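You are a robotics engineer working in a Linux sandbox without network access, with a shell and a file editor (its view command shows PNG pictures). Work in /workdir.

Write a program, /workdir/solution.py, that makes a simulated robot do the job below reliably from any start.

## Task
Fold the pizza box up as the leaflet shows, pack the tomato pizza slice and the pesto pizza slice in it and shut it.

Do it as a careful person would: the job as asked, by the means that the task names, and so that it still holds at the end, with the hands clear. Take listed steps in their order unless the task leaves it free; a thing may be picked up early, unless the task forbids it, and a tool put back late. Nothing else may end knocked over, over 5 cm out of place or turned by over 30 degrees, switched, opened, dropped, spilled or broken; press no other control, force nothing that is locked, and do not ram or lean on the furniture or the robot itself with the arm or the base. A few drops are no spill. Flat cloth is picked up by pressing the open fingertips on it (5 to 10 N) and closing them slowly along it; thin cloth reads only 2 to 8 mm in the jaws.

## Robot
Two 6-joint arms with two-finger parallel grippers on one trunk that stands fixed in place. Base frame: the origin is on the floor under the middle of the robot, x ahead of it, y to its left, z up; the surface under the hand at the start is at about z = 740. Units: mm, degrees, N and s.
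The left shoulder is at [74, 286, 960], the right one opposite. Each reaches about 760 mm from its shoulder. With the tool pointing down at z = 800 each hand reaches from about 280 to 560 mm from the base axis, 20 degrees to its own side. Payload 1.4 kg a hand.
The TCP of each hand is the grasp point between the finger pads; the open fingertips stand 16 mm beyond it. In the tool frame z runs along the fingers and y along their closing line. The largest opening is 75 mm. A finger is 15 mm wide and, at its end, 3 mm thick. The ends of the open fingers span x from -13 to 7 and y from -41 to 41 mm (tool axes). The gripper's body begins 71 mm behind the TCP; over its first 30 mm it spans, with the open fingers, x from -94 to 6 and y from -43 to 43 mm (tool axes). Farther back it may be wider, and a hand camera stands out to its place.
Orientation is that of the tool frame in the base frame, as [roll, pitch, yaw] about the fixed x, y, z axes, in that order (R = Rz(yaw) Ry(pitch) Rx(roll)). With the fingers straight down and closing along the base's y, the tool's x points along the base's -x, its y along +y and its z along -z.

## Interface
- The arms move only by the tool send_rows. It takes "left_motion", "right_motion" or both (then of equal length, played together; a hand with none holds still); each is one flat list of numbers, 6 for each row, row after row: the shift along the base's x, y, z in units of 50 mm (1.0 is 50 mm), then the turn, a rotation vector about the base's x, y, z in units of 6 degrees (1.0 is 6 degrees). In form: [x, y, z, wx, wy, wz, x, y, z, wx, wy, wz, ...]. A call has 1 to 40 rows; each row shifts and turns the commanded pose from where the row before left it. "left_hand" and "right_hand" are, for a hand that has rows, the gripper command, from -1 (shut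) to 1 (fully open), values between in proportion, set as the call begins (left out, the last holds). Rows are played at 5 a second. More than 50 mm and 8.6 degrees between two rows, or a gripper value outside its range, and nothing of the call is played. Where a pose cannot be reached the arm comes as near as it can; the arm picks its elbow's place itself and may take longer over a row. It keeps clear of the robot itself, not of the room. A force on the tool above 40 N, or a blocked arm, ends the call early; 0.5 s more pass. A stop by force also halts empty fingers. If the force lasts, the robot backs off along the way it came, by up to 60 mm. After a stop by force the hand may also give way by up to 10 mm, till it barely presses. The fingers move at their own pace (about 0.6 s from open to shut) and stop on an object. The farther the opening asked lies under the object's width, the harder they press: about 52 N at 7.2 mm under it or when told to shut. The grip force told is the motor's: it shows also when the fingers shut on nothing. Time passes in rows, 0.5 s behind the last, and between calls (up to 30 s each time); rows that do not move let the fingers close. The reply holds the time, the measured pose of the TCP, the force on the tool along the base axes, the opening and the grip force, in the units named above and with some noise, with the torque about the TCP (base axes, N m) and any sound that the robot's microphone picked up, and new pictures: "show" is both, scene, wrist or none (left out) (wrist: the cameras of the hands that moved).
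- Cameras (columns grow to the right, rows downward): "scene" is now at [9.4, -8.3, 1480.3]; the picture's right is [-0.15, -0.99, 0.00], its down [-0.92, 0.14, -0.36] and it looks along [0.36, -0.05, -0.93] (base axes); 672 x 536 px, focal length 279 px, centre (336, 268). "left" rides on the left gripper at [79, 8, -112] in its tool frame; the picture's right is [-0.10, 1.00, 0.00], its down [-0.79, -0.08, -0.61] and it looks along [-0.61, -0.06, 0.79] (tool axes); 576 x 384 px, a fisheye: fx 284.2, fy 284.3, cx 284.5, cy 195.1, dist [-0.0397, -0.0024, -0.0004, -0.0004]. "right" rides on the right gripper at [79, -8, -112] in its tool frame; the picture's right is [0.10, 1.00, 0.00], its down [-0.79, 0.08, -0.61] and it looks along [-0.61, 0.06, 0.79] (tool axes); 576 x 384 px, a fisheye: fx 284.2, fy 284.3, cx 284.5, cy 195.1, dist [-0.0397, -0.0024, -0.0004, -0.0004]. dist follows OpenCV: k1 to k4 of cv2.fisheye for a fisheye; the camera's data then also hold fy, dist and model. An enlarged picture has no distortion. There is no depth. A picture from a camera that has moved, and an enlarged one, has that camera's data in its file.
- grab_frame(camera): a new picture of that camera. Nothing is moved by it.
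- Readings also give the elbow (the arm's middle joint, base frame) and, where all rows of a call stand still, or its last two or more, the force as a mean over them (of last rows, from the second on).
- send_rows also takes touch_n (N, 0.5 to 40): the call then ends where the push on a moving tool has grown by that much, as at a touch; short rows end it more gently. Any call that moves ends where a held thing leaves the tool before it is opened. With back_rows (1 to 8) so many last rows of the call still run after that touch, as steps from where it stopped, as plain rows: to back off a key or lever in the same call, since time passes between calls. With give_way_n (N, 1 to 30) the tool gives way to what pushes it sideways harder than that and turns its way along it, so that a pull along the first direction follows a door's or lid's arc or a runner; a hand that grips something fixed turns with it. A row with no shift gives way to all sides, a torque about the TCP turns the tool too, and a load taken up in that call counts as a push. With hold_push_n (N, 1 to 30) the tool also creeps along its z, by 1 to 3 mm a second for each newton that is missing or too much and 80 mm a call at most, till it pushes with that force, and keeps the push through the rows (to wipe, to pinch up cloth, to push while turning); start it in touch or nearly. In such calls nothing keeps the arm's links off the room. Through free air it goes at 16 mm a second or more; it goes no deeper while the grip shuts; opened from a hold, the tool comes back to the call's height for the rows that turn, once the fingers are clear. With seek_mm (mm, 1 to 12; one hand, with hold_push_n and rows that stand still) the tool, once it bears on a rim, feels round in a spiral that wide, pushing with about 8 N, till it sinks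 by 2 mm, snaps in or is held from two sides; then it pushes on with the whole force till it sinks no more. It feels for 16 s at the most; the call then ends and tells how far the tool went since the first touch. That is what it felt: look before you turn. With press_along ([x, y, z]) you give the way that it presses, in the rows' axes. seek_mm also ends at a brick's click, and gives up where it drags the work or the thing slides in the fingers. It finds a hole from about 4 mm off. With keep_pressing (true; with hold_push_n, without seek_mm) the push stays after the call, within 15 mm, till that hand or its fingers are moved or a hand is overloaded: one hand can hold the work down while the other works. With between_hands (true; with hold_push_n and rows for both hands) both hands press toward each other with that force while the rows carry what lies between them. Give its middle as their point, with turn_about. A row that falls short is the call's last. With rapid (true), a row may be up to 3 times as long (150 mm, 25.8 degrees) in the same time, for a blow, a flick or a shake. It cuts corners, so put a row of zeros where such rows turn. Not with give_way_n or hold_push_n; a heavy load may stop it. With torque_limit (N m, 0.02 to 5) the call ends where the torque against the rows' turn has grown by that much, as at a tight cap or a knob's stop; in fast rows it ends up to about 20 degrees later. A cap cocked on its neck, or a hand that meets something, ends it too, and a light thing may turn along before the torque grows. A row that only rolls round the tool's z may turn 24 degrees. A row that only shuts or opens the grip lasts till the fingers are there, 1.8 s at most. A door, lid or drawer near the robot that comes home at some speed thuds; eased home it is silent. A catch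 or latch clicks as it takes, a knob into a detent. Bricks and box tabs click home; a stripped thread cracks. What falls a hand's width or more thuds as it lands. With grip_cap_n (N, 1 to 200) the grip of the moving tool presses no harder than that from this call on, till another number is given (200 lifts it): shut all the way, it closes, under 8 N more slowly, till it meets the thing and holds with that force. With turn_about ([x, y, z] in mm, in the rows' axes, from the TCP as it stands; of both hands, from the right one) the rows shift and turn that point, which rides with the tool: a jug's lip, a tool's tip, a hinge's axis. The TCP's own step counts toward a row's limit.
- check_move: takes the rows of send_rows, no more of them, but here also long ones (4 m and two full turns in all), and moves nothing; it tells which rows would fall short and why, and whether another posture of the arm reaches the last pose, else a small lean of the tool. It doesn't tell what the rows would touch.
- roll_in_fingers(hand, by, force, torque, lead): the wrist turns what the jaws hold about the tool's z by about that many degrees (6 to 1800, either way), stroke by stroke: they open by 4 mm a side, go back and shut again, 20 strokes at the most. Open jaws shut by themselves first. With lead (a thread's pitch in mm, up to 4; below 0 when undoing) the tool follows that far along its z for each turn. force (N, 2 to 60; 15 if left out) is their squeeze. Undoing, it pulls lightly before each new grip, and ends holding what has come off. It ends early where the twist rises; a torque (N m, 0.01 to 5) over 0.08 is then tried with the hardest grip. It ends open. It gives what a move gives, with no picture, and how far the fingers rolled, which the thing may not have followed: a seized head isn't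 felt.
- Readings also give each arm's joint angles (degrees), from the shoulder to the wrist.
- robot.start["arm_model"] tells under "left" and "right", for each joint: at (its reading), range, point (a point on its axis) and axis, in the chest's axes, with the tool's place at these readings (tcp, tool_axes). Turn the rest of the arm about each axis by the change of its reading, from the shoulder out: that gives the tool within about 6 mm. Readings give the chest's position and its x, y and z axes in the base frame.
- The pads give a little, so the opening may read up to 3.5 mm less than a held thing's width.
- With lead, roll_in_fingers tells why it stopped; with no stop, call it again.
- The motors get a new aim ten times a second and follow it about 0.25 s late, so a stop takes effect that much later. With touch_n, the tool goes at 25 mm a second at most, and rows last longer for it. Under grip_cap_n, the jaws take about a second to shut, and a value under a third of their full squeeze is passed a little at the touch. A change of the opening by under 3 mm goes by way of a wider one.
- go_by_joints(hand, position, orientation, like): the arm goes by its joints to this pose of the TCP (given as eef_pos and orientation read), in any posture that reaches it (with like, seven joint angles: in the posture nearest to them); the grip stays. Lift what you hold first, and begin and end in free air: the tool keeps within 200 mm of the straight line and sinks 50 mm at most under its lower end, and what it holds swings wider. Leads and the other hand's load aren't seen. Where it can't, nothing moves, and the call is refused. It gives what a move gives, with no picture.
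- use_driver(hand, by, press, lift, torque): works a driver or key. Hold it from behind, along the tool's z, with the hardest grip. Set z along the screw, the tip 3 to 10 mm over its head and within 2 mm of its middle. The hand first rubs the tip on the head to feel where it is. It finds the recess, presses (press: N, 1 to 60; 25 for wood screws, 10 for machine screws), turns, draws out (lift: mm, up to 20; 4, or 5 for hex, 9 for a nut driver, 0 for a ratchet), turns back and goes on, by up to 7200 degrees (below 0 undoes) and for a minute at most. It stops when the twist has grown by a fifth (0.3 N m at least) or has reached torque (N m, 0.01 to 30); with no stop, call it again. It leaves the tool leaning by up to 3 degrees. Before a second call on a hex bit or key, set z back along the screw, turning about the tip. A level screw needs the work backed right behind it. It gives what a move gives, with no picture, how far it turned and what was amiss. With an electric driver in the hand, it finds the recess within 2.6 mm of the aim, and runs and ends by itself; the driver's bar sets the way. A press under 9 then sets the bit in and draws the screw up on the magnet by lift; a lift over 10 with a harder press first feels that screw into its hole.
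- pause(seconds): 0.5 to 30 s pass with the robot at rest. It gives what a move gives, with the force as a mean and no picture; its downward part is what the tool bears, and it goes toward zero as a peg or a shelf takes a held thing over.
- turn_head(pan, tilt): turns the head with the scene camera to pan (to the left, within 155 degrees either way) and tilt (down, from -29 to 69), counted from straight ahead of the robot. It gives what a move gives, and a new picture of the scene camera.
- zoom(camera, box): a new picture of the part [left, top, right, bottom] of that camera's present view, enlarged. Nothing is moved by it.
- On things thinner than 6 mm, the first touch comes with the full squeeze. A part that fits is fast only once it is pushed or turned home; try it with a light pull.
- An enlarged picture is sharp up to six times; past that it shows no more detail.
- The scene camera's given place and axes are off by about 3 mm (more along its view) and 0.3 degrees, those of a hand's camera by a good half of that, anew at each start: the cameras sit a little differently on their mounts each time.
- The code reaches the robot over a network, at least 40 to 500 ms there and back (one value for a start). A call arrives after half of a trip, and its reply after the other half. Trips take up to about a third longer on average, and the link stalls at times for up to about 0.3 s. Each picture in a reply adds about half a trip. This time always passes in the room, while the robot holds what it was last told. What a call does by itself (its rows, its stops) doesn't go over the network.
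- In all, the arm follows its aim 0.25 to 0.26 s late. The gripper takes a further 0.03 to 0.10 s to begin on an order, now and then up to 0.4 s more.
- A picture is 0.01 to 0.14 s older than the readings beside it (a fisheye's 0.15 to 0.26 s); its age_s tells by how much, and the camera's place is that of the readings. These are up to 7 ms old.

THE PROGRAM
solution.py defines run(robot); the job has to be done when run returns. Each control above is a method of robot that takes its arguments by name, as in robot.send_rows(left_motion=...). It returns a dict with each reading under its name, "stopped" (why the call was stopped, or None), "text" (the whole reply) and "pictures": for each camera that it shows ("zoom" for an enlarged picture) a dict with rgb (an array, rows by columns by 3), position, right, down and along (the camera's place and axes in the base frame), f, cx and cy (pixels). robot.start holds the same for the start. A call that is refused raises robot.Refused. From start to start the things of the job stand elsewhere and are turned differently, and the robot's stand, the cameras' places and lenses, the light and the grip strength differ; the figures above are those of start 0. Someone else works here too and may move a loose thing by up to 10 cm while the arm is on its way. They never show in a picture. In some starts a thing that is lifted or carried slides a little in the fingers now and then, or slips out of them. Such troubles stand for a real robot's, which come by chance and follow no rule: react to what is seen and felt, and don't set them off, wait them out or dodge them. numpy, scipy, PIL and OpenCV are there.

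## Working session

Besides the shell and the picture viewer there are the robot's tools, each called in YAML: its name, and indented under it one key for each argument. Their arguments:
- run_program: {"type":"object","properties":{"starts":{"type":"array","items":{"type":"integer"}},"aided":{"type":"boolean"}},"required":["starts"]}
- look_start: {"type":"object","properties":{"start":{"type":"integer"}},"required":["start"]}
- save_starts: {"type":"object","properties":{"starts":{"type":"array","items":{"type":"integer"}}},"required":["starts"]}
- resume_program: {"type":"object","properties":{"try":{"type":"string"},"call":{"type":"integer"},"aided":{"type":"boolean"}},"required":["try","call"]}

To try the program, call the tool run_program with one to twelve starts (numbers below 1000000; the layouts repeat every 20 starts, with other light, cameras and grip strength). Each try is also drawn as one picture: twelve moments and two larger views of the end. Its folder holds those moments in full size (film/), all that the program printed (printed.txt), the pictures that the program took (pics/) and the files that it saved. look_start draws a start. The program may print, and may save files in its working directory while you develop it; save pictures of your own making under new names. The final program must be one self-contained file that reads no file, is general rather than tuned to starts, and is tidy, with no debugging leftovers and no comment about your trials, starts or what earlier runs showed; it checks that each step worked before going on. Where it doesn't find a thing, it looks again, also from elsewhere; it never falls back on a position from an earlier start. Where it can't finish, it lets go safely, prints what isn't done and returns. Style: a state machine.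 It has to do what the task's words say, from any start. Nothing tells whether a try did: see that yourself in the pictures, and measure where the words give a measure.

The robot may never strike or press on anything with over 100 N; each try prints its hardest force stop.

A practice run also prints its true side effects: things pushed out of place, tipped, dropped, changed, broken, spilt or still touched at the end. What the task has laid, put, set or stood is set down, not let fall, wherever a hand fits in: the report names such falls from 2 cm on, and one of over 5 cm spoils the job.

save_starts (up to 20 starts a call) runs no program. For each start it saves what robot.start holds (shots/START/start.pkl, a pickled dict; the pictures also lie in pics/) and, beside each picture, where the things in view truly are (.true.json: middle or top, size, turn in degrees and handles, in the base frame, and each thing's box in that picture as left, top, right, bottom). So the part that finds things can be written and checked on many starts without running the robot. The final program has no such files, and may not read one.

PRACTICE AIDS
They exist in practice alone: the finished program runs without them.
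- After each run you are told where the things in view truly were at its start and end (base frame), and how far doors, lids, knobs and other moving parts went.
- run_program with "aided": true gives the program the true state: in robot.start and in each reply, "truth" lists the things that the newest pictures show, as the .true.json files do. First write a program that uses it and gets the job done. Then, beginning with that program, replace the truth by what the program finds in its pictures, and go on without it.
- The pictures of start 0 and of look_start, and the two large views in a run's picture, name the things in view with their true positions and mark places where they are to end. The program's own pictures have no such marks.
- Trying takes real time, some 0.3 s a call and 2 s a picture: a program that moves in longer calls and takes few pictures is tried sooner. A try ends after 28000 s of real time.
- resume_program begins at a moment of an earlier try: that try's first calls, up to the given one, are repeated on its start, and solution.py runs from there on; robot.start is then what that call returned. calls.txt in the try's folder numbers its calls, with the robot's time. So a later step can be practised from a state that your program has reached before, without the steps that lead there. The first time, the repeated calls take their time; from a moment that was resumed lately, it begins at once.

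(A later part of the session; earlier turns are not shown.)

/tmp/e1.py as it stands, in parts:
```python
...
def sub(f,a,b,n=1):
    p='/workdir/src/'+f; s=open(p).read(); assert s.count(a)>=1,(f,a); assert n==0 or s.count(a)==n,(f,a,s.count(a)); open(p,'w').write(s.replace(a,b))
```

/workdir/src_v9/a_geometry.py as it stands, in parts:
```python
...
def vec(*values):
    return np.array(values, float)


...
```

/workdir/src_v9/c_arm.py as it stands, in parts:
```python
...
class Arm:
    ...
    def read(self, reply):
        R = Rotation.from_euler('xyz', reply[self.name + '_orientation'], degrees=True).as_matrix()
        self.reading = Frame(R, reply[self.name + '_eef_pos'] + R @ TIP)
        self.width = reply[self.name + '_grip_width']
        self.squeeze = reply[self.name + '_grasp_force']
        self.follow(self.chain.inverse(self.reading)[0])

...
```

```bash
cd /workdir; cat src/h_folds.py
```

```text
# --------------------------------------------------------------------------- folding

LENGTH = {'side': 36.5, 'wing': 29.0, 'flap': 28.6, 'top': 40.3}
STROKE_PRESS, STROKE_PULL, STROKE_ROLL = 22, 3.5, 24
SPARE, WALL_GRIP = 5, 7.8
EDGE_GRIPS, EDGE_SPOTS = (15, 20, 18, 22), (0, 12, -6)
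ROLL_IN = [(95, 2, -35, 0), (72, 1, -35, 0), (70, 1, -35, 0), (64, 14, -35, 0), (56, 30, -35, 0), (44, 44, -35, 0),
           (28, 54, -35, 36), (12, 59, -35, 36), (-3, 60, -35, 36), (-14, 57, -30, 36), (-22, 51, -20, 36),
           (-26, 44, -10, 36), (-27, 35, 0, 36), (-26, 26, 0, 36), (-24, 18, 0, 36)]
CATCH = [(-21, 45, -35, 75), (-30, 54, -35, 75), (-39, 64, -35, 75), (-49, 71, -35, 75), (-58, 72, -35, 75),
         (-47, 64, -35, 62), (-38, 55, -35, 49), (-29, 47, -35, 36), (-24, 42, -27, 29), (-21, 36, -17, 24),
         (-20, 30, -8, 23), (-21, 24, 0, 24), (-24, 18, 0, 27)]
RIDGE = [(45, 27, -48, None), (28, 33, -48, None), (17, 39, -48, vec(-3, 0, -1)), (7, 41, -48, vec(-5, 0, -2)),
         (-2, 42, -48, vec(-10, 0, -6)), (-5, 41, -42, vec(-11, 0, -16)), (-6, 39, -24, vec(-5, 0, -24))]
TUCK = [(-55, 20, 44, 0), (-24, 19, 44, 0), (-15, 17, 44, 0, vec(8, 0, -2)), (-9, 15, 44, 0, vec(17, 0, -5))]
MIDDLE = flat(0, 35, -90, HALF)
FRONT_GUESSES = [dict(front=front, top=top, inner=inner) for front, top, inner in (
    (90, 78, 100), (53, 43, 16), (52, 55, 64), (34, 80, 98), (25, 15, 5))]


class Grasp(namedtuple('Grasp', 'hand flip pitch')):
    """Hand poses with the jaws across a crease.

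    In a crease's frame the origin is on the hinge, +x points to the panel that is folded and
    +z up. A positive roll leans the hand the way the panel folds.
    """

    def axes(self, roll):
        return turn(-Y, roll) @ turn(X, self.pitch) @ down(-90 * self.flip)

    def at(self, x, z, roll, width, push=None):
        """The inner fingertip at a point."""
        heel = 6 * abs(sin(self.pitch))
        return Pose(self.axes(roll), vec(x + width / 2 * cos(roll), 0, z + heel + width / 2 * sin(roll)), push)

    def astride(self, x, width, roll, height=0.0, push=None, share=1.0):
        """The inner fingertip over the card, or pushing on it with a share of the push."""
        pose = self.at(x, HALF + height + 3 * sin(max(roll, 0)), roll, width, push)
        return pose._replace(at=-self.flip * Y * width / 2 * share)


def grasps(hands, *pitches):
    return [Grasp(hand, flip, pitch) for pitch in (0, *pitches) for hand in hands for flip in (1, -1)]


def outer_face(radius, angle):
    """A point on the underside of a folded panel, from the top of the card at its hinge."""
    return vec(radius * cos(angle) + HALF * sin(angle), radius * sin(angle) - HALF * cos(angle) - HALF)


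def stance(length, angle):
    """The inner fingertip's place and the roll at which open jaws just span a panel's edge."""
    edge = outer_face(length, angle)
    depth = min(20, edge[1] + 3)
    inner = max(-50, edge[0] - math.sqrt(70 ** 2 + depth ** 2 - edge[1] ** 2))
    way = edge - (inner, 0)
    roll = bearing(*way) - math.degrees(math.asin(depth / np.linalg.norm(way)))
    return inner, roll - 0.5 if angle < 15 else max(roll, 0)


def over_front(yaw, lean, z, press=None):
    return Pose(down(yaw, lean), vec(0, -81, z), None if press is None else -Z * press)


def on_ridge(yaw, x, z, lean, push):
    """The broad end of the shut fingers at a point about the front crease."""
    return Pose(turn(Z, 90) @ down(yaw, lean), vec(x, 0, z), push)


def pressing_role(hands, leans):
    return {(hand, yaw, lean): [over_front(yaw, lean, 40, 18), over_front(yaw, lean, 65)]
            for lean in leans for hand in hands for yaw in (90, -90)}


class Folder(Planner):
    """Makes the folds."""

    def __init__(self, robot):
        super().__init__(robot)
        self.firmness = 1

    def crease(self, name, along=0):
        """A crease's frame in the box frame."""
        panel = PANELS[name]
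        axes = np.array([np.cross(Z, panel.axis), -panel.axis, Z]).T
        return self.belief.panel(panel.parent) * Frame(axes, panel.hinge - panel.axis * along)

    def tilt(self, name):
        """How far a panel's free edge has come up."""
        return self.belief.angle(name) + (name == 'top') * 0.83 * self.belief.angle('inner')

    def fold(self, name, wanted, least, goal=None, hold=0):
        """Strokes a panel until it stays up; card springs back, so it is bent on to a goal."""
        count, self.firmness = 0, 1
        while name not in self.belief.finished and self.tilt(name) < least - np.clip(count - 6, 0, 5):
            if count == 14:
                raise Trouble('the %s does not stay up' % name)
            angle = self.tilt(name)
            bent = self.stroke(name, goal, hold, count * (angle < 10))
            if bent and angle > wanted - 25:
                goal = min(170, goal + 6)
            elif bent and self.tilt(name) < min(angle + 8, 55):
                self.belief.expect(name, 0, 12)
            count += 1
        if goal and name not in self.belief.finished:
            self.belief.finish(name, min(self.tilt(name), wanted))

    def stance(self, name):
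        return stance(LENGTH[name.strip('+-')], self.tilt(name))

    def stroke_role(self, name, along=0):
        inner, roll = self.stance(name)
        push, crease = vec(-STROKE_PULL, 0, -STROKE_PRESS), self.crease(name, along)
        return {g: [placed(crease, pose) for pose in (
            g.astride(inner, 40, STROKE_ROLL, 0, push, 1.4), g.astride(inner, OPEN, roll, 0, push),
            g.astride(inner + SPARE, OPEN, roll, 8), g.astride(inner + SPARE, OPEN, roll, 45))]
            for g in grasps(HANDS, -10, 10)}

    def stroke(self, name, goal, hold, attempt):
        """One finger holds the card down inside the crease, the other draws the panel's edge up."""
        along, grip = EDGE_SPOTS[attempt % 3], EDGE_GRIPS[attempt % 4]

        def hover(height):
            inner, roll = self.stance(name)
            return placed(self.crease(name, along), grasp.astride(inner + SPARE, OPEN, roll, height))

        role = self.stroke_role(name, along)
        if 'wing' in name and self.tilt(name) < 10 and attempt % 5 < 4:
            upright = {grasp: poses for grasp, poses in role.items() if not grasp.pitch}
            role = upright if self.best_spot([upright])[0] >= FAIR else role
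        grasp = self.arrange(role)
        hand = grasp.hand
        self.approach(hand, hover(45), OPEN)
        self.look(hand, self.do(hand, self.belief.box, hover(8), step=12, still=2, show='wrist'))
        angle, arm = self.tilt(name), self.arms[hand]
        try:
            over = bent = self.draw_up(name, grasp, self.belief.box * self.crease(name, along), goal, hold, grip)
            self.firmness = min(1, self.firmness + 0.04)
        except Trouble:
            bent, over = False, goal and angle > 20 and arm.width < 42
            self.firmness = max(0.7, self.firmness - 0.1)
            self.do(hand, HOME, self.feasible(hand, self.here(hand)), width=arm.width + 15, cap=200)
        self.lift_off(hand, 14)
        self.belief.loosen(PLACE, [14, 14, 3, 0])
        children = [child for child in CREASES if PANELS[child].parent == name]
        self.belief.unsettle(children, 16 if over and goal > 140 else 8)
        if name == 'top':
            self.belief.unsettle([name], 5)
        else:
            self.belief.expect(name, max(angle, 0.6 * (goal - 15)) if over else angle + 12, 19)
        self.look(hand, self.rise(hand, width=OPEN))
        if goal and self.tilt(name) > 84:
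            self.belief.loosen(PLACE, [8, 8, 2, 0])
            self.belief.unsettle([name], 6)
            self.belief.update(hand, self.overlook(hand, self.belief.box(50 * Y)))
        return bent

    def draw_up(self, name, grasp, site, goal, hold, grip):
        """The stroke itself. Returns whether it has bent the panel on to the goal."""
        hand, arm = grasp.hand, self.arms[grasp.hand]
        length, angle, (inner, roll) = LENGTH[name.strip('+-')], self.tilt(name), self.stance(name)
        low, first, trim = angle < 15, angle < 10 or not goal, np.zeros(3)

        def pressing(width, press, share, pull=STROKE_PULL):
            push = vec(-pull, 0, -STROKE_PRESS * self.firmness * press) + trim * press
            return grasp.astride(inner, width, roll, 0, push, share)

        way_down = [grasp.astride(inner + SPARE, OPEN, roll, 4)]
        inner += SPARE * (angle < 10 and name != 'top')
        way_down += [grasp.astride(inner, OPEN, roll, height) for height in (3, -1)]
        self.do(hand, site, *way_down, pressing(OPEN, 0.7, 0.6 if low else 1, 0), step=5)
        self.do(hand, site, pressing(71, 0.8, 0.7 if low else 1, STROKE_PULL / 2), width=58, cap=5, still=2, step=5)
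        if angle < 4:
            inner = max(inner, (site.inverse() * self.belief.tool(hand))(-grasp.flip * Y * arm.width / 2)[0])
        pose = pressing(arm.width, 0.9, 0.85 if low else 1)
        self.do(hand, site, pose, step=6)
        trim = np.clip((pose.push - site.R.T @ arm.pushing()) * (1, 0, 1), -4, 4)
        end = outer_face(0.78 * length, goal or 0) - (inner, 0)
        if goal and angle > 55:
            roll = max(roll, min(STROKE_ROLL, bearing(-inner, 0.62 * length)))
            self.do(hand, site, pressing(arm.width, 1, 1.2), angle=3, step=8)
        self.do(hand, site, pressing(arm.width, 1, 0.9 if low else 1), still=2, step=5,
                width=length + 4 if first else np.linalg.norm(end), cap=15 if angle < 10 else 13.5)
        if goal and angle < 4 and grip > 15:
            rolls = roll + 4, roll + 4, roll + 6.5, roll + 9, roll + 13, 19
            caps = 15, grip, grip + 1, grip + 3, grip + 2, 15
        else:
            rolls = (9, 19) if first else (max(roll, 14), STROKE_ROLL)
            caps = (15, 15) if angle < 10 else (11, 8.5)
        for roll, cap in zip(rolls, caps):
            self.do(hand, site, pressing(arm.width - 1, 1, 1.4), cap=cap, angle=3, step=8)
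            if first and arm.squeeze < 3:
                break
        closed = max(np.linalg.norm(end), -inner) + 4
        if not first and closed <= arm.width < closed + 12:
            self.do(hand, site, pressing(arm.width - 6, 1, 1.4), cap=12, angle=3, step=8, still=1)
        bent = not first and angle > 16 and arm.width < closed
        if bent:
            self.do(hand, site, pressing(arm.width - 2, 1, 1.2), cap=22, angle=3, step=4, still=2)
            roll = min(STROKE_ROLL, bearing(*end))
            self.do(hand, site, pressing(np.linalg.norm(end), 0.8, 0.7, STROKE_PULL / 2), angle=3, step=4, still=1)
            self.pause(hold)
        width = min(OPEN, arm.width + 25)
        self.do(hand, site, pressing(width, 0.4, 1, 0), pressing(width, 0.2, 1, 0), width=width, cap=200, step=8)
        return bent

    def fold_ear(self, name):
        """Pinches an ear from above and turns it well past square about its upright crease."""
        side, end = (1 if name[-1] == '+' else -1), (1 if name.startswith('back') else -1)
        corner, goal = flat(81.5 * side, 83.2 * end, 90 * end), 150

        def at(yaw, angle, z=24, out=0, push=None):
            return placed(corner * flat(0, 0, angle * side * end), Pose(down(yaw), vec(31, -out * side * end, z), push))

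        angle = self.belief.angle(name)
        hand, yaw = self.arrange({(hand, yaw): [at(yaw, a) for a in np.linspace(goal, angle, 6)] + [at(yaw, angle, 60)]
                                  for hand in HANDS for yaw in (0, 180)})
        self.belief.unsettle([name], 16)
        self.approach(hand, at(yaw, angle, 58), 48)
        box, angle, out = self.belief.box, self.belief.angle(name), 26 * cos(self.belief.angle('side' + name[-1]))
        self.do(hand, box, at(yaw, angle, 48, out), at(yaw, angle, 24, out), step=12)
        self.do(hand, box, at(yaw, angle), width=0, still=3)
        if self.arms[hand].width < 0.8:
            self.belief.expect(name, max(-42, angle - 50) if angle > -25 else 65, 16)
            raise Trouble('the %s is not in the fingers' % name)
        self.do(hand, box, *(at(yaw, a, push=-Z * 5) for a in np.linspace(angle, goal, 20)[1:]), angle=8.5)
        self.pause(15)
        self.do(hand, box, *(at(yaw, a, push=-Z * 2) for a in np.linspace(goal, 100, 7)[1:]), angle=8.5)
        self.do(hand, HOME, self.here(hand), width=24)
        self.belief.loosen(PLACE, [10, 10, 3, 0])
        self.belief.expect(name, 87, 16)
        self.look(hand, self.rise(hand))
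        if self.belief.angle(name) < 60:
            raise Trouble('the %s does not stay in' % name)
        self.belief.finish(name, 87)

    def holding_role(self, *more):
        """The left hand's ways to hold the box down by its floor; more gives its poses about the front crease."""
        return {g: [placed(MIDDLE, g.astride(0, 0, 20, 0, -Z * 20)), placed(MIDDLE, g.astride(0, 0, 20, 70))]
                + [placed(self.crease('front'), g.at(*point)) for point in more] for g in grasps(['left'], -10, 10)}

    def sweeping_role(self, points):
        return {g: [placed(self.crease('front'), g.at(*point)) for point in points]
                for g in grasps(['right'], -10, 10, -20, 20)}

    def hold_down(self, grasp):
        self.park('right')
        self.approach('left', placed(MIDDLE, grasp.astride(0, 0, 20, 70)), 0)
        self.press_down('left', self.belief.box * MIDDLE, grasp.astride(0, 0, 20), 20)

    def roll_front(self, way):
        """Sweeps the front wall up, rolls its top over the ears and squeezes the inner wall in."""
        crease, arm = self.crease('front'), self.arms['right']
        holder, grasp, presser = self.arrange(
            self.holding_role(), self.sweeping_role([(-26, 1, 0, 28)] + way[::2]),
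            pressing_role(['right'], (-10, -20)), leeway=30)
        self.hold_down(holder)
        self.approach('right', placed(crease, raised(grasp.at(*way[0]), 43)), way[0][3])
        site = self.belief.box * crease
        self.do('right', site, grasp.at(*way[0]), grasp.at(*way[1]), step=8)
        for point in way[2:]:
            push = site.R.T @ arm.pushing() * (1, 0, 1)
            push *= 14 / max(14, np.linalg.norm(push))
            self.do('right', site, grasp.at(*point, push), width=point[3], step=6, angle=4)
        self.pinch_front(grasp, site)
        self.do('right', HOME, self.here('right'), width=66, still=2)
        self.belief.loosen(PLACE, [4, 4, 1, 0])
        self.check_front('right')
        self.press_front(*presser)
        self.lift_off('left', 70)

    def tuck_front(self):
        """For a wall that is already curled: one hand bears on its ridge, the other pushes the inner wall home."""
        crease = self.crease('front')
        holder, (_, yaw) = self.arrange(
            self.holding_role(*TUCK),
            {('right', yaw): [placed(crease, on_ridge(yaw, *point)) for point in RIDGE] for yaw in (90, -90)},
            leeway=30)
        self.hold_down(holder)
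        self.approach('right', placed(crease, raised(on_ridge(yaw, *RIDGE[0]), 45)), 0)
        site = self.belief.box * crease
        for point in RIDGE:
            self.do('right', site, on_ridge(yaw, *point), step=6, angle=3)
        self.lift_off('left', 14)
        for point in TUCK:
            self.do('left', site, holder.at(*point), step=6, angle=4)
        self.pause(2)
        self.do('left', site, holder.at(*TUCK[0]), step=8)
        self.do('left', site, holder.at(-130, 60, 30, 0))
        self.do('right', site, on_ridge(yaw, -6, 38, -8, vec(-3, 0, -25)), step=4, angle=2, still=2)
        self.do('right', site, on_ridge(yaw, -7, 41, -8, 0 * Z), step=8)
        self.belief.loosen(PLACE, [12, 12, 2, 0])
        self.finish_front('right')

    def pinch_front(self, grasp, site):
        """Sinks the jaws over the rolled wall and squeezes the tabs up to their slots, unless the wall jams."""
        hand, arm = grasp.hand, self.arms[grasp.hand]
        self.do(hand, site, grasp.at(-26, 15, 0, 28, -Z * 5), width=28, still=1, step=4)
        self.do(hand, site, grasp.at(-26, 1.5, 0, 28, -Z * 8), step=3)
        self.do(hand, site, grasp.at(-26, 5, 0, 28, 0 * Z), step=3)
        if self.here(hand, site).t[2] > 20 or arm.squeeze > 14:
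            return
        self.do(hand, site, grasp.at(-8, 6, 0, 10, 0 * Z), width=0, still=4, step=3)
        if arm.width > 25:
            return
        self.do(hand, site, grasp.at(-8, 7, 0, 10, 0 * Z), width=WALL_GRIP, still=4)
        for width in (WALL_GRIP + 5, WALL_GRIP) if arm.squeeze > 18 else ():
            self.do(hand, site, grasp.at(-8, 7, 0, 10, 0 * Z), width=width, still=4)
        self.do(hand, site, grasp.at(-8, 1.5, 0, 10, -Z * 18), step=2, still=1)
        self.do(hand, site, grasp.at(-8, 1.5, 0, 10, -Z * 7), step=4)
        self.do(hand, site, grasp.at(-10, 4, 0, 16, -Z), width=18, step=4, still=1)

    def check_front(self, hand):
        reply = self.rise(hand)
        self.belief.decide(hand, Picture(reply['pictures'][hand]), FRONT_GUESSES)
        self.look(hand, reply)
        if not self.front_in():
            raise Trouble('the front wall has not stayed rolled in')

    def front_in(self):
        return self.belief.angle('front') > 75 and self.belief.angle('top') + self.belief.angle('inner') > 150

    def press_front(self, hand, *way):
        """Presses on the front wall's top until its tabs click into the slots."""
        self.approach(hand, over_front(*way, 65), 66)
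        box = self.belief.box
        self.do(hand, box, over_front(*way, 52), step=8)
        self.reach(box, tries=2, **{hand: [over_front(*way, 44)]})
        for press in (10, 18, 24):
            self.do(hand, box, over_front(*way, 40, press), step=3)
            if press > 10 and self.heard.count('click') > 1:
                break
        self.do(hand, box, over_front(*way, 41, 0), step=6)
        self.finish_front(hand)

    def finish_front(self, hand):
        if self.heard.count('click') < 2:
            self.check_front(hand)
            raise Trouble('the tabs have not clicked home')
        self.lift_off(hand, 30)
        for name in ('front', 'top', 'inner', 'side-', 'side+'):
            self.belief.finish(name, 89)
```

```bash
cd /workdir; cat src/k_job.py
```

```text
# --------------------------------------------------------------------------- the job

SIDES = ('side-', 'side+')
EARS = ('back ear-', 'back ear+', 'front ear-', 'front ear+')
State = namedtuple('State', 'words creases')
STATES = {
    'side_walls': State('the side walls are not up', SIDES),
    'ears': State('the ears are not folded in', EARS),
    'front_wall': State('the front wall is not rolled in with its tabs home', ('front', 'top', 'inner')),
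    'lid_edges': State('the wings and the flap of the lid are not folded', ('wing-', 'wing+', 'flap')),
    'back_wall': State('the back wall is not up', ('back', 'lid')),
    'packing': State('the slices are not both packed', ()),
    'shut': State('the lid is not shut', ('back', 'lid')),
}


class Job(Packer):
    """The state machine. Each state does one step, checks it and returns the next state."""

    def run(self):
        self.pending, state, setbacks = 'side_walls', 'survey', Counter()
        while state != 'done':
            self.pending = state if state in STATES else self.pending
            try:
                state = getattr(self, state)()
            except (Trouble, self.robot.Refused) as trouble:
                print('%s: %s' % (state, trouble))
                setbacks[self.pending] += 1
                if state == 'give_up':
                    break
                state = 'recover' if setbacks[self.pending] <= 6 else 'give_up'

    def let_go(self):
        if self.held:
            self.set_down()
        for hand, arm in sorted(self.arms.items(), key=lambda item: -item[1].pushing()[2]):
            if self.here(hand).t[2] < self.floor() + 15:
                arm.trim = np.zeros(6)
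                self.do(hand, HOME, self.feasible(hand, self.here(hand)), step=6)
                self.do(hand, HOME, width=arm.width + 14, cap=200, still=2)
                for height in (12, 48):
                    if arm.squeeze > 2:
                        self.do(hand, HOME, width=max(66, arm.width + 14), still=2)
                    self.lift_off(hand, height)

    def recover(self):
        """Lets go and doubts what was done last."""
        self.let_go()
        if self.pending == 'ears' and self.belief.finished.isdisjoint(EARS):
            self.pending = 'side_walls'
        if self.pending in ('side_walls', 'lid_edges'):
            self.belief.finished -= set(STATES[self.pending].creases)
        self.belief.unsettle(STATES[self.pending].creases, 20)
        self.belief.loosen(PLACE, [15, 15, 5, 0])
        return 'survey'

    def give_up(self):
        names = list(STATES)
        print('Not done: %s.' % '; '.join(STATES[name].words for name in names[names.index(self.pending):]))
        self.let_go()
        return 'done'

    def survey(self):
        scene = None
        for name, picture in self.views():
            scene = picture if name == 'scene' else scene
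            if self.room and self.belief.update(name, picture) or self.belief.find(name, picture, HANDY):
                self.belief.room = Room(self.belief, scene)
                return 'calibrate'
        raise Trouble('the box is not found')

    def calibrate(self):
        for hand in HANDS[::-1]:
            self.park(*set(HANDS) - {hand})
            self.belief.update(hand, self.overlook(hand, self.belief.box(50 * Y)))
        return self.pending

    def side_walls(self):
        for name in sorted(SIDES, key=lambda side: -self.choose(self.belief.box, self.stroke_role(side))[0]):
            self.fold(name, wanted=95, least=86, goal=160, hold=20)
        return 'ears'

    def ears(self):
        for name in EARS:
            if name not in self.belief.finished:
                self.fold_ear(name)
        return 'front_wall'

    def front_wall(self):
        if self.belief.angle('front') < 10:
            self.fold('top', wanted=20, least=14)
        if self.front_in():
            self.press_front(*self.arrange(pressing_role(HANDS[::-1], (0, -10, 10))))
        elif self.belief.angle('top') + self.belief.angle('inner') > 80:
            self.tuck_front()
        else:
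            self.roll_front(ROLL_IN if self.belief.angle('front') < 35 else CATCH)
        return 'lid_edges'

    def lid_edges(self):
        for name in ('wing-', 'wing+'):
            self.fold(name, wanted=96, least=89, goal=162, hold=8)
        self.fold('flap', wanted=57, least=49, goal=105)
        return 'back_wall'

    def back_wall(self):
        self.raise_back()
        return 'packing'

    def packing(self):
        self.find_slices()
        first, second = sorted(SLICES, key=lambda kind: kind not in self.boxed)
        for kind in (first, second, first):
            self.pack(kind)
        return 'shut'

    def shut(self):
        self.lower_lid()
        self.tuck_flap()
        self.check_lid()
        self.park(*HANDS)
        return 'done'


def run(robot):
    Job(robot).run()
```

```bash
cd /workdir; ls runs | tail -8; ls runs/097_start46; cat /tmp/e1.py; grep -n -A2 "^RIDGE\|^TUCK" src_v9/h_folds.py; sh V 097_start46 262 403 front,top,inner | grep -v "let_go\|views\|press_down" | head -30
```

```text
091_start46
092_start46
093_start46
094_start46
095_start46
096_start46
097_start46
098_start46
calls.txt
calltimes.txt
cp_front_wall_254.pkl
cp_front_wall_281.pkl
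film
film.png
log.txt
look_255.pkl
look_258.pkl
look_275.pkl
look_278.pkl
look_279.pkl
look_281.pkl
pics
printed.txt
solution.py
verb.txt
import re
def sub(f,a,b,n=1):
    p='/workdir/src/'+f; s=open(p).read(); assert s.count(a)>=1,(f,a); assert n==0 or s.count(a)==n,(f,a,s.count(a)); open(p,'w').write(s.replace(a,b))
262 tuck_front l[-2 42 -2] w0.0 g42 F[-1 0 -19] W17 r[-1 -87 46] w0.2 g43 F[-1 1 1] W2 T(345,106,0,0,0) front=84 inner=79 top=22
263 tuck_front l[-2 42 -2] w0.0 g42 F[-1 0 -19] W17 r[-6 -75 45] w0.2 g43 F[0 7 -4] W7 T(345,106,0,0,0) front=91 inner=79 top=40
264 tuck_front l[-2 42 -2] w0.0 g42 F[-1 0 -19] W16 r[-9 -75 42] w0.2 g42 F[1 10 -16] W16 T(345,107,0,0,0) front=91 inner=75 top=48
265 tuck_front l[-2 42 -1] w0.0 g42 F[-1 0 -18] W17 r[-10 -79 37] w0.2 g43 F[1 4 -25] W23 T(345,107,0,0,0) front=91 inner=72 top=59
266 tuck_front l[-3 43 13] w0.0 g42 F[0 2 2] W1 r[-10 -79 37] w0.2 g43 F[1 4 -25] W23 T(345,107,0,0,0) front=91 inner=72 top=60
267 tuck_front l[-4 -28 20] w0.0 g42 F[-1 -1 -1] W1 r[-10 -79 37] w0.2 g42 F[1 4 -25] W23 T(345,107,0,0,0) front=91 inner=72 top=60
268 tuck_front l[-1 -58 18] w0.0 g42 F[-1 -1 -1] W1 r[-10 -79 37] w0.2 g42 F[1 4 -25] W23 T(345,107,0,0,0) front=91 inner=78 top=62
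269 tuck_front l[-3 -76 21] w0.0 g42 F[-1 -6 -2] W5 r[-10 -79 37] w0.2 g43 F[1 4 -24] W22 T(345,107,0,0,0) front=91 inner=100 top=67
270 tuck_front l[-4 -82 19] w0.0 g42 F[-1 -15 -5] W14 r[-10 -78 37] w0.2 g42 F[1 4 -24] W24 T(345,107,1,0,0) front=90 inner=106 top=71
271 tuck_front l[-4 -82 19] w0.0 g43 F[-1 -15 -5] W13 r[-10 -78 37] w0.2 g42 F[1 4 -24] W24 T(345,107,1,0,0) front=90 inner=107 top=71
272 tuck_front l[-4 -29 23] w0.0 g42 F[-1 0 -1] W0 r[-9 -78 38] w0.2 g43 F[1 5 -25] W22 T(345,107,1,0,0) front=90 inner=108 top=70
273 tuck_front l[-4 -29 23] w0.0 g42 F[-1 0 -1] W1 r[0 -86 46] w0.2 g42 F[0 0 0] W2 T(340,127,1,-2,0) front=34 inner=79 top=30
274 tuck_front l[-5 -22 92] w0.0 g43 F[0 -2 -1] W2 r[0 -87 46] w0.2 g42 F[0 0 0] W1 T(340,127,1,-2,0) front=34 inner=79 top=30
275 rise l[-5 -22 92] w0.0 g42 F[0 -2 -1] W0 r[-1 -86 105] w0.2 g42 F[0 0 1] W1 T(340,127,1,-2,0) front=34 inner=79 top=30
 LOOK right 140/158 d(-1,-23,0) front 91/34 inner 100/79 top 78/30
276 travel r[8 -84 109] w0.2 g42 F[0 0 1] W0 T(340,127,1,-2,0) front=34 inner=79 top=30
277 travel T(340,127,1,-2,0)
 LOOK scene 326/331 d(1,-1,1)
279 travel r[-56 -43 189] w0.2 g42 F[0 0 -1] W1 T(340,127,1,-2,0) front=34 inner=79 top=30
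 LOOK right 285/296 d(1,-1,1) front 26/34 inner 46/79 top 61/30
280 travel T(340,127,1,-2,0)
281 travel l[-30 62 187] w0.0 g42 F[0 0 2] W1 T(340,127,1,-2,0) front=34 inner=79 top=30
 LOOK left 253/257 d(1,-1,1) front 28/34 inner 54/79 top 55/30
```

```bash
cd /workdir; cat src/f_motion.py src/g_places.py
```

```text
# --------------------------------------------------------------------------- moving

PARKED = {'left': Pose(down(35), vec(230, 500, 960)), 'right': Pose(down(-35), vec(230, -500, 960))}
HEAD_VIEWS = ((0, 62), (-25, 60), (20, 62))
TABLE_HALVES = {'right': vec(440, -130, 0), 'left': vec(440, 130, 0)}


class Body:
    """Moves the hands through poses and keeps the belief up to date."""

    def __init__(self, robot):
        self.robot = robot
        self.arms = {hand: Arm(hand, robot.start) for hand in HANDS}
        pictures = {name: Picture(data) for name, data in robot.start['pictures'].items()}
        self.belief = Belief(self.arms, pictures)
        self.heard, self.caution, self.held = '', 0, None
        for hand, arm in self.arms.items():
            arm.lens_shift = find_lens_shift(pictures[hand], arm.reading, arm.width)

    @property
    def room(self):
        return self.belief.room

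    def take(self, reply):
        for hand, arm in self.arms.items():
            before = arm.q
            arm.read(reply)
            moved = np.abs(arm.q - before)
            drift = min(0.07, 0.02 * moved.max()) + 0.003 * moved
            self.belief.loosen(OFFSETS[hand], np.r_[drift * vec(1, 1, 1, 2, 2, 2), 0, 0, 0])
        self.heard += ' '.join(re.findall(r'heard:.*', reply['text']))
        return reply

    def pause(self, seconds):
        if seconds:
            self.take(self.robot.pause(seconds=seconds))

    def rows(self, hand, commands, step, angle):
        rows, last = [], self.arms[hand].command
        for goal in commands:
            count = max(1, math.ceil(np.linalg.norm(goal(-TIP) - last(-TIP)) / step),
                        math.ceil(np.linalg.norm(turn_vector(goal.R @ last.R.T)) / angle))
            rows += [between(last, goal, (i + 1) / count) for i in range(count)]
            last = goal
        return rows or [last]

    def send(self, plans, count, options):
        for hand, plan in plans.items():
            arm, rows = self.arms[hand], []
            for i in range(count):
                goal = plan[min(i, len(plan) - 1)]
                rows += [*(goal(-TIP) - arm.command(-TIP)) / 50, *turn_vector(goal.R @ arm.command.R.T) / 6]
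                arm.command = goal
                if i < len(plan) - 1:
                    arm.follow(arm.chain.inverse(goal)[0])
            options[hand + '_motion'] = [float(v) for v in rows]
        return self.take(self.robot.send_rows(**options))

    def move(self, step=20, angle=6, still=0, widths=None, cap=None, show=None, **ways):
        """Plays each hand's list of poses in the base frame; widths are set as the move begins."""
        plans = {hand: [self.arms[hand].command_for(pose, self.belief.chain(hand)) for pose in poses]
                 for hand, poses in ways.items()}
        options = {hand + '_hand': max(-1.0, min(1.0, float(2 * width / OPEN - 1)))
                   for hand, width in (widths or {}).items()}
        if cap:
            options['grip_cap_n'] = cap
        for _ in range(20):
            plans = {hand: self.rows(hand, plan, step + 0.01, angle + 0.01) for hand, plan in plans.items()}
            count = max(map(len, plans.values())) + still
            played, before = min(count, 40), {hand: self.arms[hand].command for hand in plans}
            reply = self.send(plans, played, dict(options, show=show) if show and played == count else options)
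            options = {}
            if reply['stopped']:
                for hand, arm in self.arms.items():
                    plans.setdefault(hand, [arm.command])
                    arm.command, arm.adrift = arm.reading, True
                if 'left the tool' not in reply['stopped']:
                    raise Trouble('the arm stopped: %s' % reply['stopped'])
                played, step = int(re.search(r'\d+', reply['stopped']).group()) - 1, max(step, min(20, 1.4 * step))
            elif 'out of reach' in reply['text']:
                reached = int(re.search(r'out of reach\D*(\d+)', reply['text']).group(1))
                for hand, plan in plans.items():
                    self.arms[hand].command, self.arms[hand].adrift = [before[hand], *plan][:reached][-1], True
                self.caution += 6 * ("robot's body" in reply['text'])
                raise Trouble('the arm fell short of a pose')
            elif played == count:
                return reply
            plans = {hand: plan[played:] or plan[-1:] for hand, plan in plans.items()}
        raise Trouble('a move keeps being stopped')

    def do(self, hand, site, *poses, width=None, **options):
        """Moves one hand through poses given in a site's frame."""
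        return self.move(widths=None if width is None else {hand: width},
                         **{hand: [placed(site, pose) for pose in poses]}, **options)

    def reach(self, site, tries=3, **ways):
        """Moves to poses, and then trims off what the joints' friction has left undone."""
        ways = {hand: [placed(site, pose._replace(push=0 * Z) if pose.push is None else pose) for pose in poses]
                for hand, poses in ways.items()}
        for attempt in range(tries):
            self.move(step=6, angle=3, **ways)
            ways = {hand: poses[-1:] for hand, poses in ways.items()}
            misses = {hand: np.linalg.norm(pose.t - self.belief.tool(hand).t) for hand, (pose,) in ways.items()}
            if max(misses.values()) < 1.5 or attempt == tries - 1:
                return
            for hand, (pose,) in ways.items():
                arm = self.arms[hand]
                miss = self.belief.chain(hand).inverse(pose)[0] - arm.links()
                arm.trim = arm.trim + np.clip(miss, -2, 2) * (misses[hand] > 1)

    def here(self, hand, site=HOME):
        return Pose(*(site.inverse() * self.belief.tool(hand)))

    def press_down(self, hand, site, pose, force):
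        """Sets the fingertips down gently at a pose and presses there."""
        self.do(hand, site, raised(pose, 9), step=12)
        self.do(hand, site, raised(pose, -2), pose._replace(push=-Z * force), step=5)

    def feasible(self, hand, pose):
        """The nearest pose within the joints' limits that keeps off the platform."""
        chain = self.belief.chain(hand)
        pose = chain.nearest(pose)
        command = self.arms[hand].chain.forward(chain.inverse(pose)[0])[0]
        return chain.nearest(Pose(pose.R, pose.t + X * max(0, self.caution - off_platform(command))))

    def lift_off(self, hand, height=55, **options):
        self.arms[hand].trim, here = np.zeros(6), self.here(hand)
        heights = [z for z in (4, 14, 28) if z < height] + [height]
        return self.do(hand, HOME, *(self.feasible(hand, raised(here, z)) for z in heights), **options)

    def route(self, hand, goal, floor):
        """Poses from here to a goal, by the joints, over a floor and clear of tall things."""
        chain = self.belief.chain(hand)

        def cleared(pose):
            pose = chain.nearest(raised(pose, max(0, floor - pose.t[2])))
            while self.room and pose.t[0] > 280 and self.room.hits(Frame(pose.R, pose.t)(HAND)):
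                pose = chain.nearest(Pose(pose.R, pose.t - 10 * X + 2 * Z))
            return self.feasible(hand, pose)

        ends = [cleared(self.belief.tool(hand)), cleared(goal)]
        first, last = (chain.inverse(p)[0] for p in ends)
        count = math.ceil(np.abs(last - first).max() / 8)
        way = [chain.forward(first + (last - first) * (i + 1) / count)[0] for i in range(count - 1)]
        return [pose for pose in [ends[0], *map(cleared, way), ends[1]] if chain.inverse(pose)[1] > 0] + [goal]

    def floor(self):
        """A height for the fingertips that clears the box."""
        return self.belief.box.t[2] + max(60, self.belief.edges()[:, 2].max() + 30)

    def anchor(self, hand):
        """Sets a hand's command anew, since a stop leaves it known only roughly."""
        arm = self.arms[hand]
        with suppress(self.robot.Refused):
            self.take(self.robot.go_by_joints(
                hand=hand, position=arm.command(-TIP).tolist(), like=np.insert(arm.q, 2, 0).tolist(),
                orientation=Rotation.from_matrix(arm.command.R).as_euler('xyz', degrees=True).tolist()))
            arm.adrift = False

    def travel(self, hand, goal, floor=None, **options):
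        """Takes a hand through free air to a pose."""
        if self.arms[hand].adrift:
            self.anchor(hand)
        return self.do(hand, HOME, *self.route(hand, goal, floor or self.floor()), step=40, angle=8, **options)

    def park(self, *hands):
        for hand in hands:
            if np.linalg.norm(self.here(hand).t - PARKED[hand].t) > 60:
                self.travel(hand, PARKED[hand], max(860, self.floor()))

    def views(self, zoom=False):
        """Pictures of the table from the head and then from each hand, for as long as they are wanted."""
        self.park(*HANDS)
        for pan, tilt in HEAD_VIEWS:
            picture = Picture(self.take(self.robot.turn_head(pan=pan, tilt=tilt))['pictures']['scene'])
            if zoom:
                box = np.r_[picture.centre - picture.size / 4, picture.centre + picture.size / 4]
                picture = Picture(self.robot.zoom(camera='scene', box=box.astype(int).tolist())['pictures']['zoom'])
            yield 'scene', picture
        for hand, middle in TABLE_HALVES.items():
            yield hand, self.overlook(hand, middle)
            self.park(hand)

    def overlook(self, hand, place):
        """A hand's picture of a place on the table, from high up."""
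        shoulder = self.arms[hand].chain.points[0] * (1, 1, 0)
        way = place * (1, 1, 0) - shoulder
        tip = shoulder + unit(way) * np.clip(np.linalg.norm(way) - 70, 280, 440) + 930 * Z
        pose = self.feasible(hand, Pose(down(bearing(*way[:2])), tip))
        return Picture(self.travel(hand, pose, max(900, self.floor()), still=2, show='wrist')['pictures'][hand])

    def look(self, hand, reply):
        """Takes in a hand's picture of the box; where that is unclear, an empty hand looks again from higher up."""
        start = self.here(hand)
        for attempt, share in enumerate([0.6] if self.held else [0.8, 0.76, 0.72]):
            reply = self.rise(hand) if attempt else reply
            if self.belief.update(hand, Picture(reply['pictures'][hand]), share):
                return self.do(hand, HOME, self.feasible(hand, start)) if attempt else None
        raise Trouble('the %s camera does not show the box as expected' % hand)

    def rise(self, hand, **options):
        """Lifts a hand to where its camera sees most of the box, and takes a picture."""
        height = max(50, self.belief.box.t[2] + 105 - self.here(hand).t[2])
        return self.lift_off(hand, height, still=2, show='wrist', **options)

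    def approach(self, hand, pose, width, floor=None):
        """Brings a hand to a pose in the box frame and looks whether the box is still there."""
        box = self.belief.box
        self.look(hand, self.travel(hand, placed(box, pose), floor, width=width, cap=200, still=2, show='wrist'))
        if apart(box, self.belief.box) > 45:
            raise Trouble('the box has been moved')

# --------------------------------------------------------------------------- placing the box for a step

HANDY = (345, 100, 0)
SPOTS = sorted((flat(HANDY[0] + x, HANDY[1] + y, HANDY[2] + yaw) for x in range(-75, 121, 15)
                for y in range(-100, 201, 20) for yaw in range(-40, 41, 10)), key=lambda f: apart(f, flat(*HANDY)))
GOOD, FAIR = 7, 3


class Planner(Body):
    """Picks the hand and its posture for a step, and moves the box to where the step is easy.

    A role maps each option, a tuple that begins with a hand, to its poses in the box frame.
    Options are listed from the most to the least liked.
    """

    def ease(self, hand, pose, parts=slice(None)):
        """Room to spare at a pose, in degrees of joint travel or the like of it."""
        chain = self.belief.chain(hand)
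        q, ease = chain.inverse(pose)
        if ease < 0:
            return ease
        if self.room.hits(Frame(pose.R, pose.t)(HAND[parts])):
            return -5
        if pose.push is not None:
            angles, distance = chain.give(q, pose)
            q = q + angles
            ease = min(ease, chain.margin(q), (MOST_GIVE + 25 - distance) / 5)
        return min(ease, (off_platform(self.arms[hand].chain.forward(q)[0]) - self.caution) / 2)

    def choose(self, box, role, least=-99):
        """The most liked option that is easy with the box at a place, or else the easiest."""
        best = least, None
        for option, poses in role.items():
            ease = GOOD
            for pose in poses:
                ease = min(ease, self.ease(option[0], placed(box, pose)))
                if ease <= best[0]:
                    break
            else:
                best = ease, option
            if best[0] >= GOOD:
                break
        return best

    def best_spot(self, roles):
        """The place for the box that best serves some roles, and their ease there."""
        box, edges = self.belief.box, self.belief.edges()[::4]
        touching, best, worth = self.room.hits(box(edges)), (-3, box), -5
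        for spot in SPOTS:
            bar = worth + apart(spot, flat(*HANDY)) / 60
            if bar >= GOOD:
                break
            spot = Frame(spot.R, spot.t + Z * box.t[2])
            ease = min(GOOD, (self.room.margin(spot) - 80) / 6)
            if ease <= bar or self.room.hits(spot(edges)):
                continue
            for role in roles:
                if ease > bar:
                    ease = min(ease, self.choose(spot, role, bar)[0])
            if ease > bar and all(self.room.hits(between(box, spot, share)(edges)) <= touching
                                  for share in (0.2, 0.4, 0.6, 0.8)):
                best, worth = (ease, spot), worth + ease - bar
        return best

    def walls(self):
        return [sign for sign, name in ((-1, 'side-'), (1, 'side+')) if self.belief.angle(name) > 70]

    def empty(self):
        return True

    def arrange(self, *roles, leeway=50):
        """Moves the box if need be, parks the idle hand and returns an option for each role."""
        for attempt in range(5):
            box = self.belief.box
            eases, options = zip(*(self.choose(box, role) for role in roles))
            content = min(eases) >= FAIR and (not self.walls() or apart(box, flat(*HANDY)) < leeway)
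            ease, spot = (FAIR, box) if content else self.best_spot(roles)
            if min(eases) >= max(0, min(FAIR, ease - 1) - attempt) and (apart(box, spot) < leeway or attempt > 1):
                self.park(*set(HANDS) - {option[0] for option in options})
                return options if len(roles) > 1 else options[0]
            if ease < 0:
                break
            self.shift_box(spot)
        raise Trouble('no place is found for the box where the hands reach')

    def shift_box(self, goal):
        """Slides the box, held by a side wall or, while it is empty, by pressing on its floor."""
        box = self.belief.box
        grips = {(hand, x, yaw, lean): Pose(down(yaw, lean), vec(81.5 * x, -25, 25))
                 for lean in (0, 15, -15) for hand in HANDS for x in self.walls() for yaw in (90, -90)}
        if self.empty():
            grips.update({(hand, 0, yaw, lean): Pose(down(yaw, lean), vec(0, 20, 3 + 6 * abs(sin(lean))))
                          for lean in (0, 15, -15) for hand in HANDS for yaw in (90, -90)})
            grips.update({(hand, 0, yaw, 0): Pose(down(yaw), vec(0, 20, 3)) for hand in HANDS for yaw in (0, 180)})
        for share in (1, 0.6, 0.3):
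            end = between(box, goal, share)
            ease, option = self.choose(box, {option: [raised(pose, 50), pose, placed(box.inverse() * end, pose)]
                                             for option, pose in grips.items()})
            if ease >= FAIR:
                break
        if ease < 0:
            raise Trouble('the box is out of reach')
        (hand, wall, *_), pose = option, grips[option]
        self.park(*set(HANDS) - {hand})
        self.approach(hand, raised(pose, 50), 36 if wall else OPEN)
        (self.carry if wall else self.drag)(hand, pose, self.belief.box, end)
        self.belief.x[:3] = *end.t[:2], self.belief.x[2] + bearing(*(self.belief.box.R.T @ end.R)[:2, 0])
        self.belief.loosen(PLACE, [12, 12, 4, 0])
        self.look(hand, self.rise(hand))

    def carry(self, hand, pose, box, end):
        self.do(hand, box, raised(pose, 25), pose, step=12)
        self.do(hand, box, pose, width=0, still=2)
        self.do(hand, HOME, *(placed(between(box, end, share), pose) for share in (0.25, 0.5, 0.75, 1)),
                step=10, angle=3)
        self.do(hand, end, pose, width=26, still=1)

    def drag(self, hand, pose, box, end, press=16):
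        self.press_down(hand, box, pose, press)
        goal = placed(end, pose)
        push = unit(goal.t - box(pose.t)) * press * 0.45 - Z * press
        self.do(hand, HOME, *(placed(between(box, end, share), pose)._replace(push=push)
                              for share in (0.2, 0.4, 0.6, 0.8, 1)), step=8, angle=2)
        aim = goal.t
        for _ in range(3):
            miss = (goal.t - self.here(hand).t) * (1, 1, 0)
            if np.linalg.norm(miss) < 5:
                break
            aim = aim + miss
            self.do(hand, HOME, Pose(goal.R, aim, push), step=8)
        self.do(hand, HOME, self.here(hand)._replace(push=-Z * press), step=8)
```

```bash
cd /workdir; grep -n -A2 "^RIDGE\|^TUCK" runs/097_start46/solution.py; grep -n -A32 "def tuck_front" runs/097_start46/solution.py | head -40
```

```text
1259:RIDGE = [(45, 27, -48, None), (28, 33, -48, None), (17, 39, -48, vec(-3, 0, -1)), (7, 41, -48, vec(-5, 0, -2)),
1260-         (-2, 42, -48, vec(-10, 0, -6)), (-5, 41, -42, vec(-11, 0, -16)), (-6, 39, -32, vec(-5, 0, -24))]
1261:TUCK = [(-55, 20, 38, 0), (-24, 19, 38, 0), (-15, 17, 38, 0, vec(8, 0, -2)), (-9, 15, 38, 0, vec(17, 0, -5))]
1262-MIDDLE = flat(0, 35, -90, HALF)
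1263-FRONT_GUESSES = [dict(front=front, top=top, inner=inner) for front, top, inner in (
1518:    def tuck_front(self):
1519-        """For a wall that is already curled: one hand bears on its ridge, the other pushes the inner wall home."""
1520-        crease = self.crease('front')
1521-        holder, (_, yaw) = self.arrange(
1522-            self.holding_role(*TUCK),
1523-            {('right', yaw): [placed(crease, on_ridge(yaw, *point)) for point in RIDGE] for yaw in (90, -90)},
1524-            leeway=30)
1525-        self.hold_down(holder)
1526-        self.approach('right', placed(crease, raised(on_ridge(yaw, *RIDGE[0]), 45)), 0)
1527-        site = self.belief.box * crease
1528-        for point in RIDGE:
1529-            self.do('right', site, on_ridge(yaw, *point), step=6, angle=3)
1530-        self.lift_off('left', 14)
1531-        for point in TUCK:
1532-            self.do('left', site, holder.at(*point), step=6, angle=4)
1533-        self.pause(2)
1534-        self.do('left', site, holder.at(*TUCK[0]), step=8)
1535-        self.do('right', site, on_ridge(yaw, 0, 40, -25, -Z * 12), on_ridge(yaw, 0, 44, -10, None), step=8)
1536-        self.lift_off('left', 70)
1537-        self.belief.loosen(PLACE, [12, 12, 2, 0])
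1538-        self.finish_front('right')
1539-
1540-    def pinch_front(self, grasp, site):
1541-        """Sinks the jaws over the rolled wall and squeezes the tabs up to their slots, unless the wall jams."""
1542-        hand, arm = grasp.hand, self.arms[grasp.hand]
1543-        self.do(hand, site, grasp.at(-26, 15, 0, 28, -Z * 5), width=28, still=1, step=4)
1544-        self.do(hand, site, grasp.at(-26, 1.5, 0, 28, -Z * 8), step=3)
1545-        self.do(hand, site, grasp.at(-26, 5, 0, 28, 0 * Z), step=3)
1546-        if self.here(hand, site).t[2] > 20 or arm.squeeze > 14:
1547-            return
1548-        self.do(hand, site, grasp.at(-8, 6, 0, 10, 0 * Z), width=0, still=4, step=3)
1549-        if arm.width > 25:
1550-            return
```

```bash
cd /workdir; python3 - <<'E'
exec(open('/tmp/e1.py').read())
sub('h_folds.py',"(-6, 39, -24, vec(-5, 0, -24))]","(-6, 39, -32, vec(-5, 0, -24))]")
sub('h_folds.py',"TUCK = [(-55, 20, 44, 0), (-24, 19, 44, 0), (-15, 17, 44, 0, vec(8, 0, -2)), (-9, 15, 44, 0, vec(17, 0, -5))]","TUCK = [(-55, 20, 38, 0), (-24, 19, 38, 0), (-15, 17, 38, 0, vec(8, 0, -2)), (-9, 15, 38, 0, vec(17, 0, -5))]")
E
python3 mk.py dev lid_edges runs/080_start46/cp_front_wall_254.pkl runs/080_start47/cp_front_wall_298.pkl
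```

```text
(no output)
```

resume_program:
  try: "080_start46"
  call: 254
  aided: true

```text
start 46: the program ran to its end; ended at 855 s after 22 calls; force stops 0; side effects: none; picture: runs/099_start46/film.png
truly, at the start (base frame, mm): pizza box middle [356.0, 120.0, 741.0], turned 1.0 degrees; tomato pizza slice middle [458.0, -245.0, 763.0], turned -113.0 degrees; pizza box inside top [356.0, 122.0, 743.0], turned 1.0 degrees; pesto pizza slice middle [547.0, -290.0, 763.0], turned -120.0 degrees; pizza box left side middle [256.0, 119.0, 741.0], turned to 0.0 degrees (shut 90.0, open 0.0); pizza box front wall middle [358.0, 15.0, 741.0], turned to -0.0 degrees (shut 90.0, open 0.0); pizza box left front ear middle [258.0, 13.0, 741.0], turned to 0.0 degrees (shut 90.0, open 0.0); pizza box wall top middle [358.0, -7.0, 741.0], turned to 0.0 degrees (shut 90.0, open 0.0); pizza box back wall middle [354.0, 226.0, 741.0], turned to -0.0 degrees (shut 90.0, open 0.0); pizza box inner wall middle [358.0, -28.0, 741.0], turned to 0.0 degrees (shut 90.0, open 0.0); pizza box right side middle [456.0, 122.0, 741.0], turned to 0.0 degrees (shut 90.0, open 0.0); pizza box left back ear middle [255.0, 223.0, 741.0], turned to 0.0 degrees (shut 90.0, open 0.0); pizza box right front ear middle [457.0, 16.0, 741.0], turned to 0.0 degrees (shut 90.0, open 0.0); pizza box right back ear middle [454.0, 226.0, 741.0], turned to 0.0 degrees (shut 90.0, open 0.0); slim beaker middle [400.0, -790.0, 796.0], turned -90.0 degrees; pizza box lid middle [353.0, 326.0, 741.0], turned to 0.0 degrees (shut 90.0, open 0.0)
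truly, at the end (base frame, mm): pizza box middle [345.0, 106.0, 742.0], turned 0.0 degrees; tomato pizza slice middle [458.0, -245.0, 763.0], turned -113.0 degrees; pizza box inside top [345.0, 108.0, 743.0], turned 0.0 degrees; pesto pizza slice middle [547.0, -290.0, 763.0], turned -120.0 degrees; pizza box wall top middle [346.0, 23.0, 779.0], turned to 79.3 degrees (shut 90.0, open 0.0); pizza box inner wall middle [346.0, 26.0, 762.0], turned to 99.4 degrees (shut 90.0, open 0.0); pizza box front wall middle [346.0, 19.0, 760.0], turned to 89.3 degrees (shut 90.0, open 0.0); pizza box left front ear middle [286.0, 22.0, 761.0], turned to 89.4 degrees (shut 90.0, open 0.0); pizza box left back ear middle [284.0, 189.0, 760.0], turned to 88.8 degrees (shut 90.0, open 0.0); pizza box right back ear middle [405.0, 190.0, 760.0], turned to 88.3 degrees (shut 90.0, open 0.0); pizza box right front ear middle [404.0, 23.0, 760.0], turned to 89.5 degrees (shut 90.0, open 0.0); pizza box back wall middle [344.0, 211.0, 742.0], turned to -0.1 degrees (shut 90.0, open 0.0); pizza box right side middle [426.0, 107.0, 760.0], turned to 90.4 degrees (shut 90.0, open 0.0); pizza box left side middle [263.0, 106.0, 760.0], turned to 88.3 degrees (shut 90.0, open 0.0); pizza box lid middle [344.0, 311.0, 741.0], turned to 0.1 degrees (shut 90.0, open 0.0); pizza box left lid wing middle [253.0, 313.0, 742.0], turned to 0.0 degrees (shut 90.0, open 0.0)
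truly, parts that move: pizza box left side turns from 90 (shut) to 0 (open) degrees: 0 at the start, 0 to 88.3 on the way, 88.3 at the end; pizza box front wall turns from 90 (shut) to 0 (open) degrees: -0 at the start, -0 to 91.4 on the way, 89.3 at the end; pizza box left front ear turns from 90 (shut) to 0 (open) degrees: 0 at the start, 0 to 102.1 on the way, 89.4 at the end; pizza box wall top turns from 90 (shut) to 0 (open) degrees: 0 at the start, 0 to 79.6 on the way, 79.3 at the end; pizza box back wall turns from 90 (shut) to 0 (open) degrees: -0 at the start, -1 to 0.2 on the way, -0.1 at the end; pizza box inner wall turns from 90 (shut) to 0 (open) degrees: 0 at the start, 0 to 110 on the way, 99.4 at the end; pizza box right side turns from 90 (shut) to 0 (open) degrees: 0 at the start, 0 to 91 on the way, 90.4 at the end; pizza box left back ear turns from 90 (shut) to 0 (open) degrees: 0 at the start, 0 to 88.8 on the way, 88.8 at the end
```

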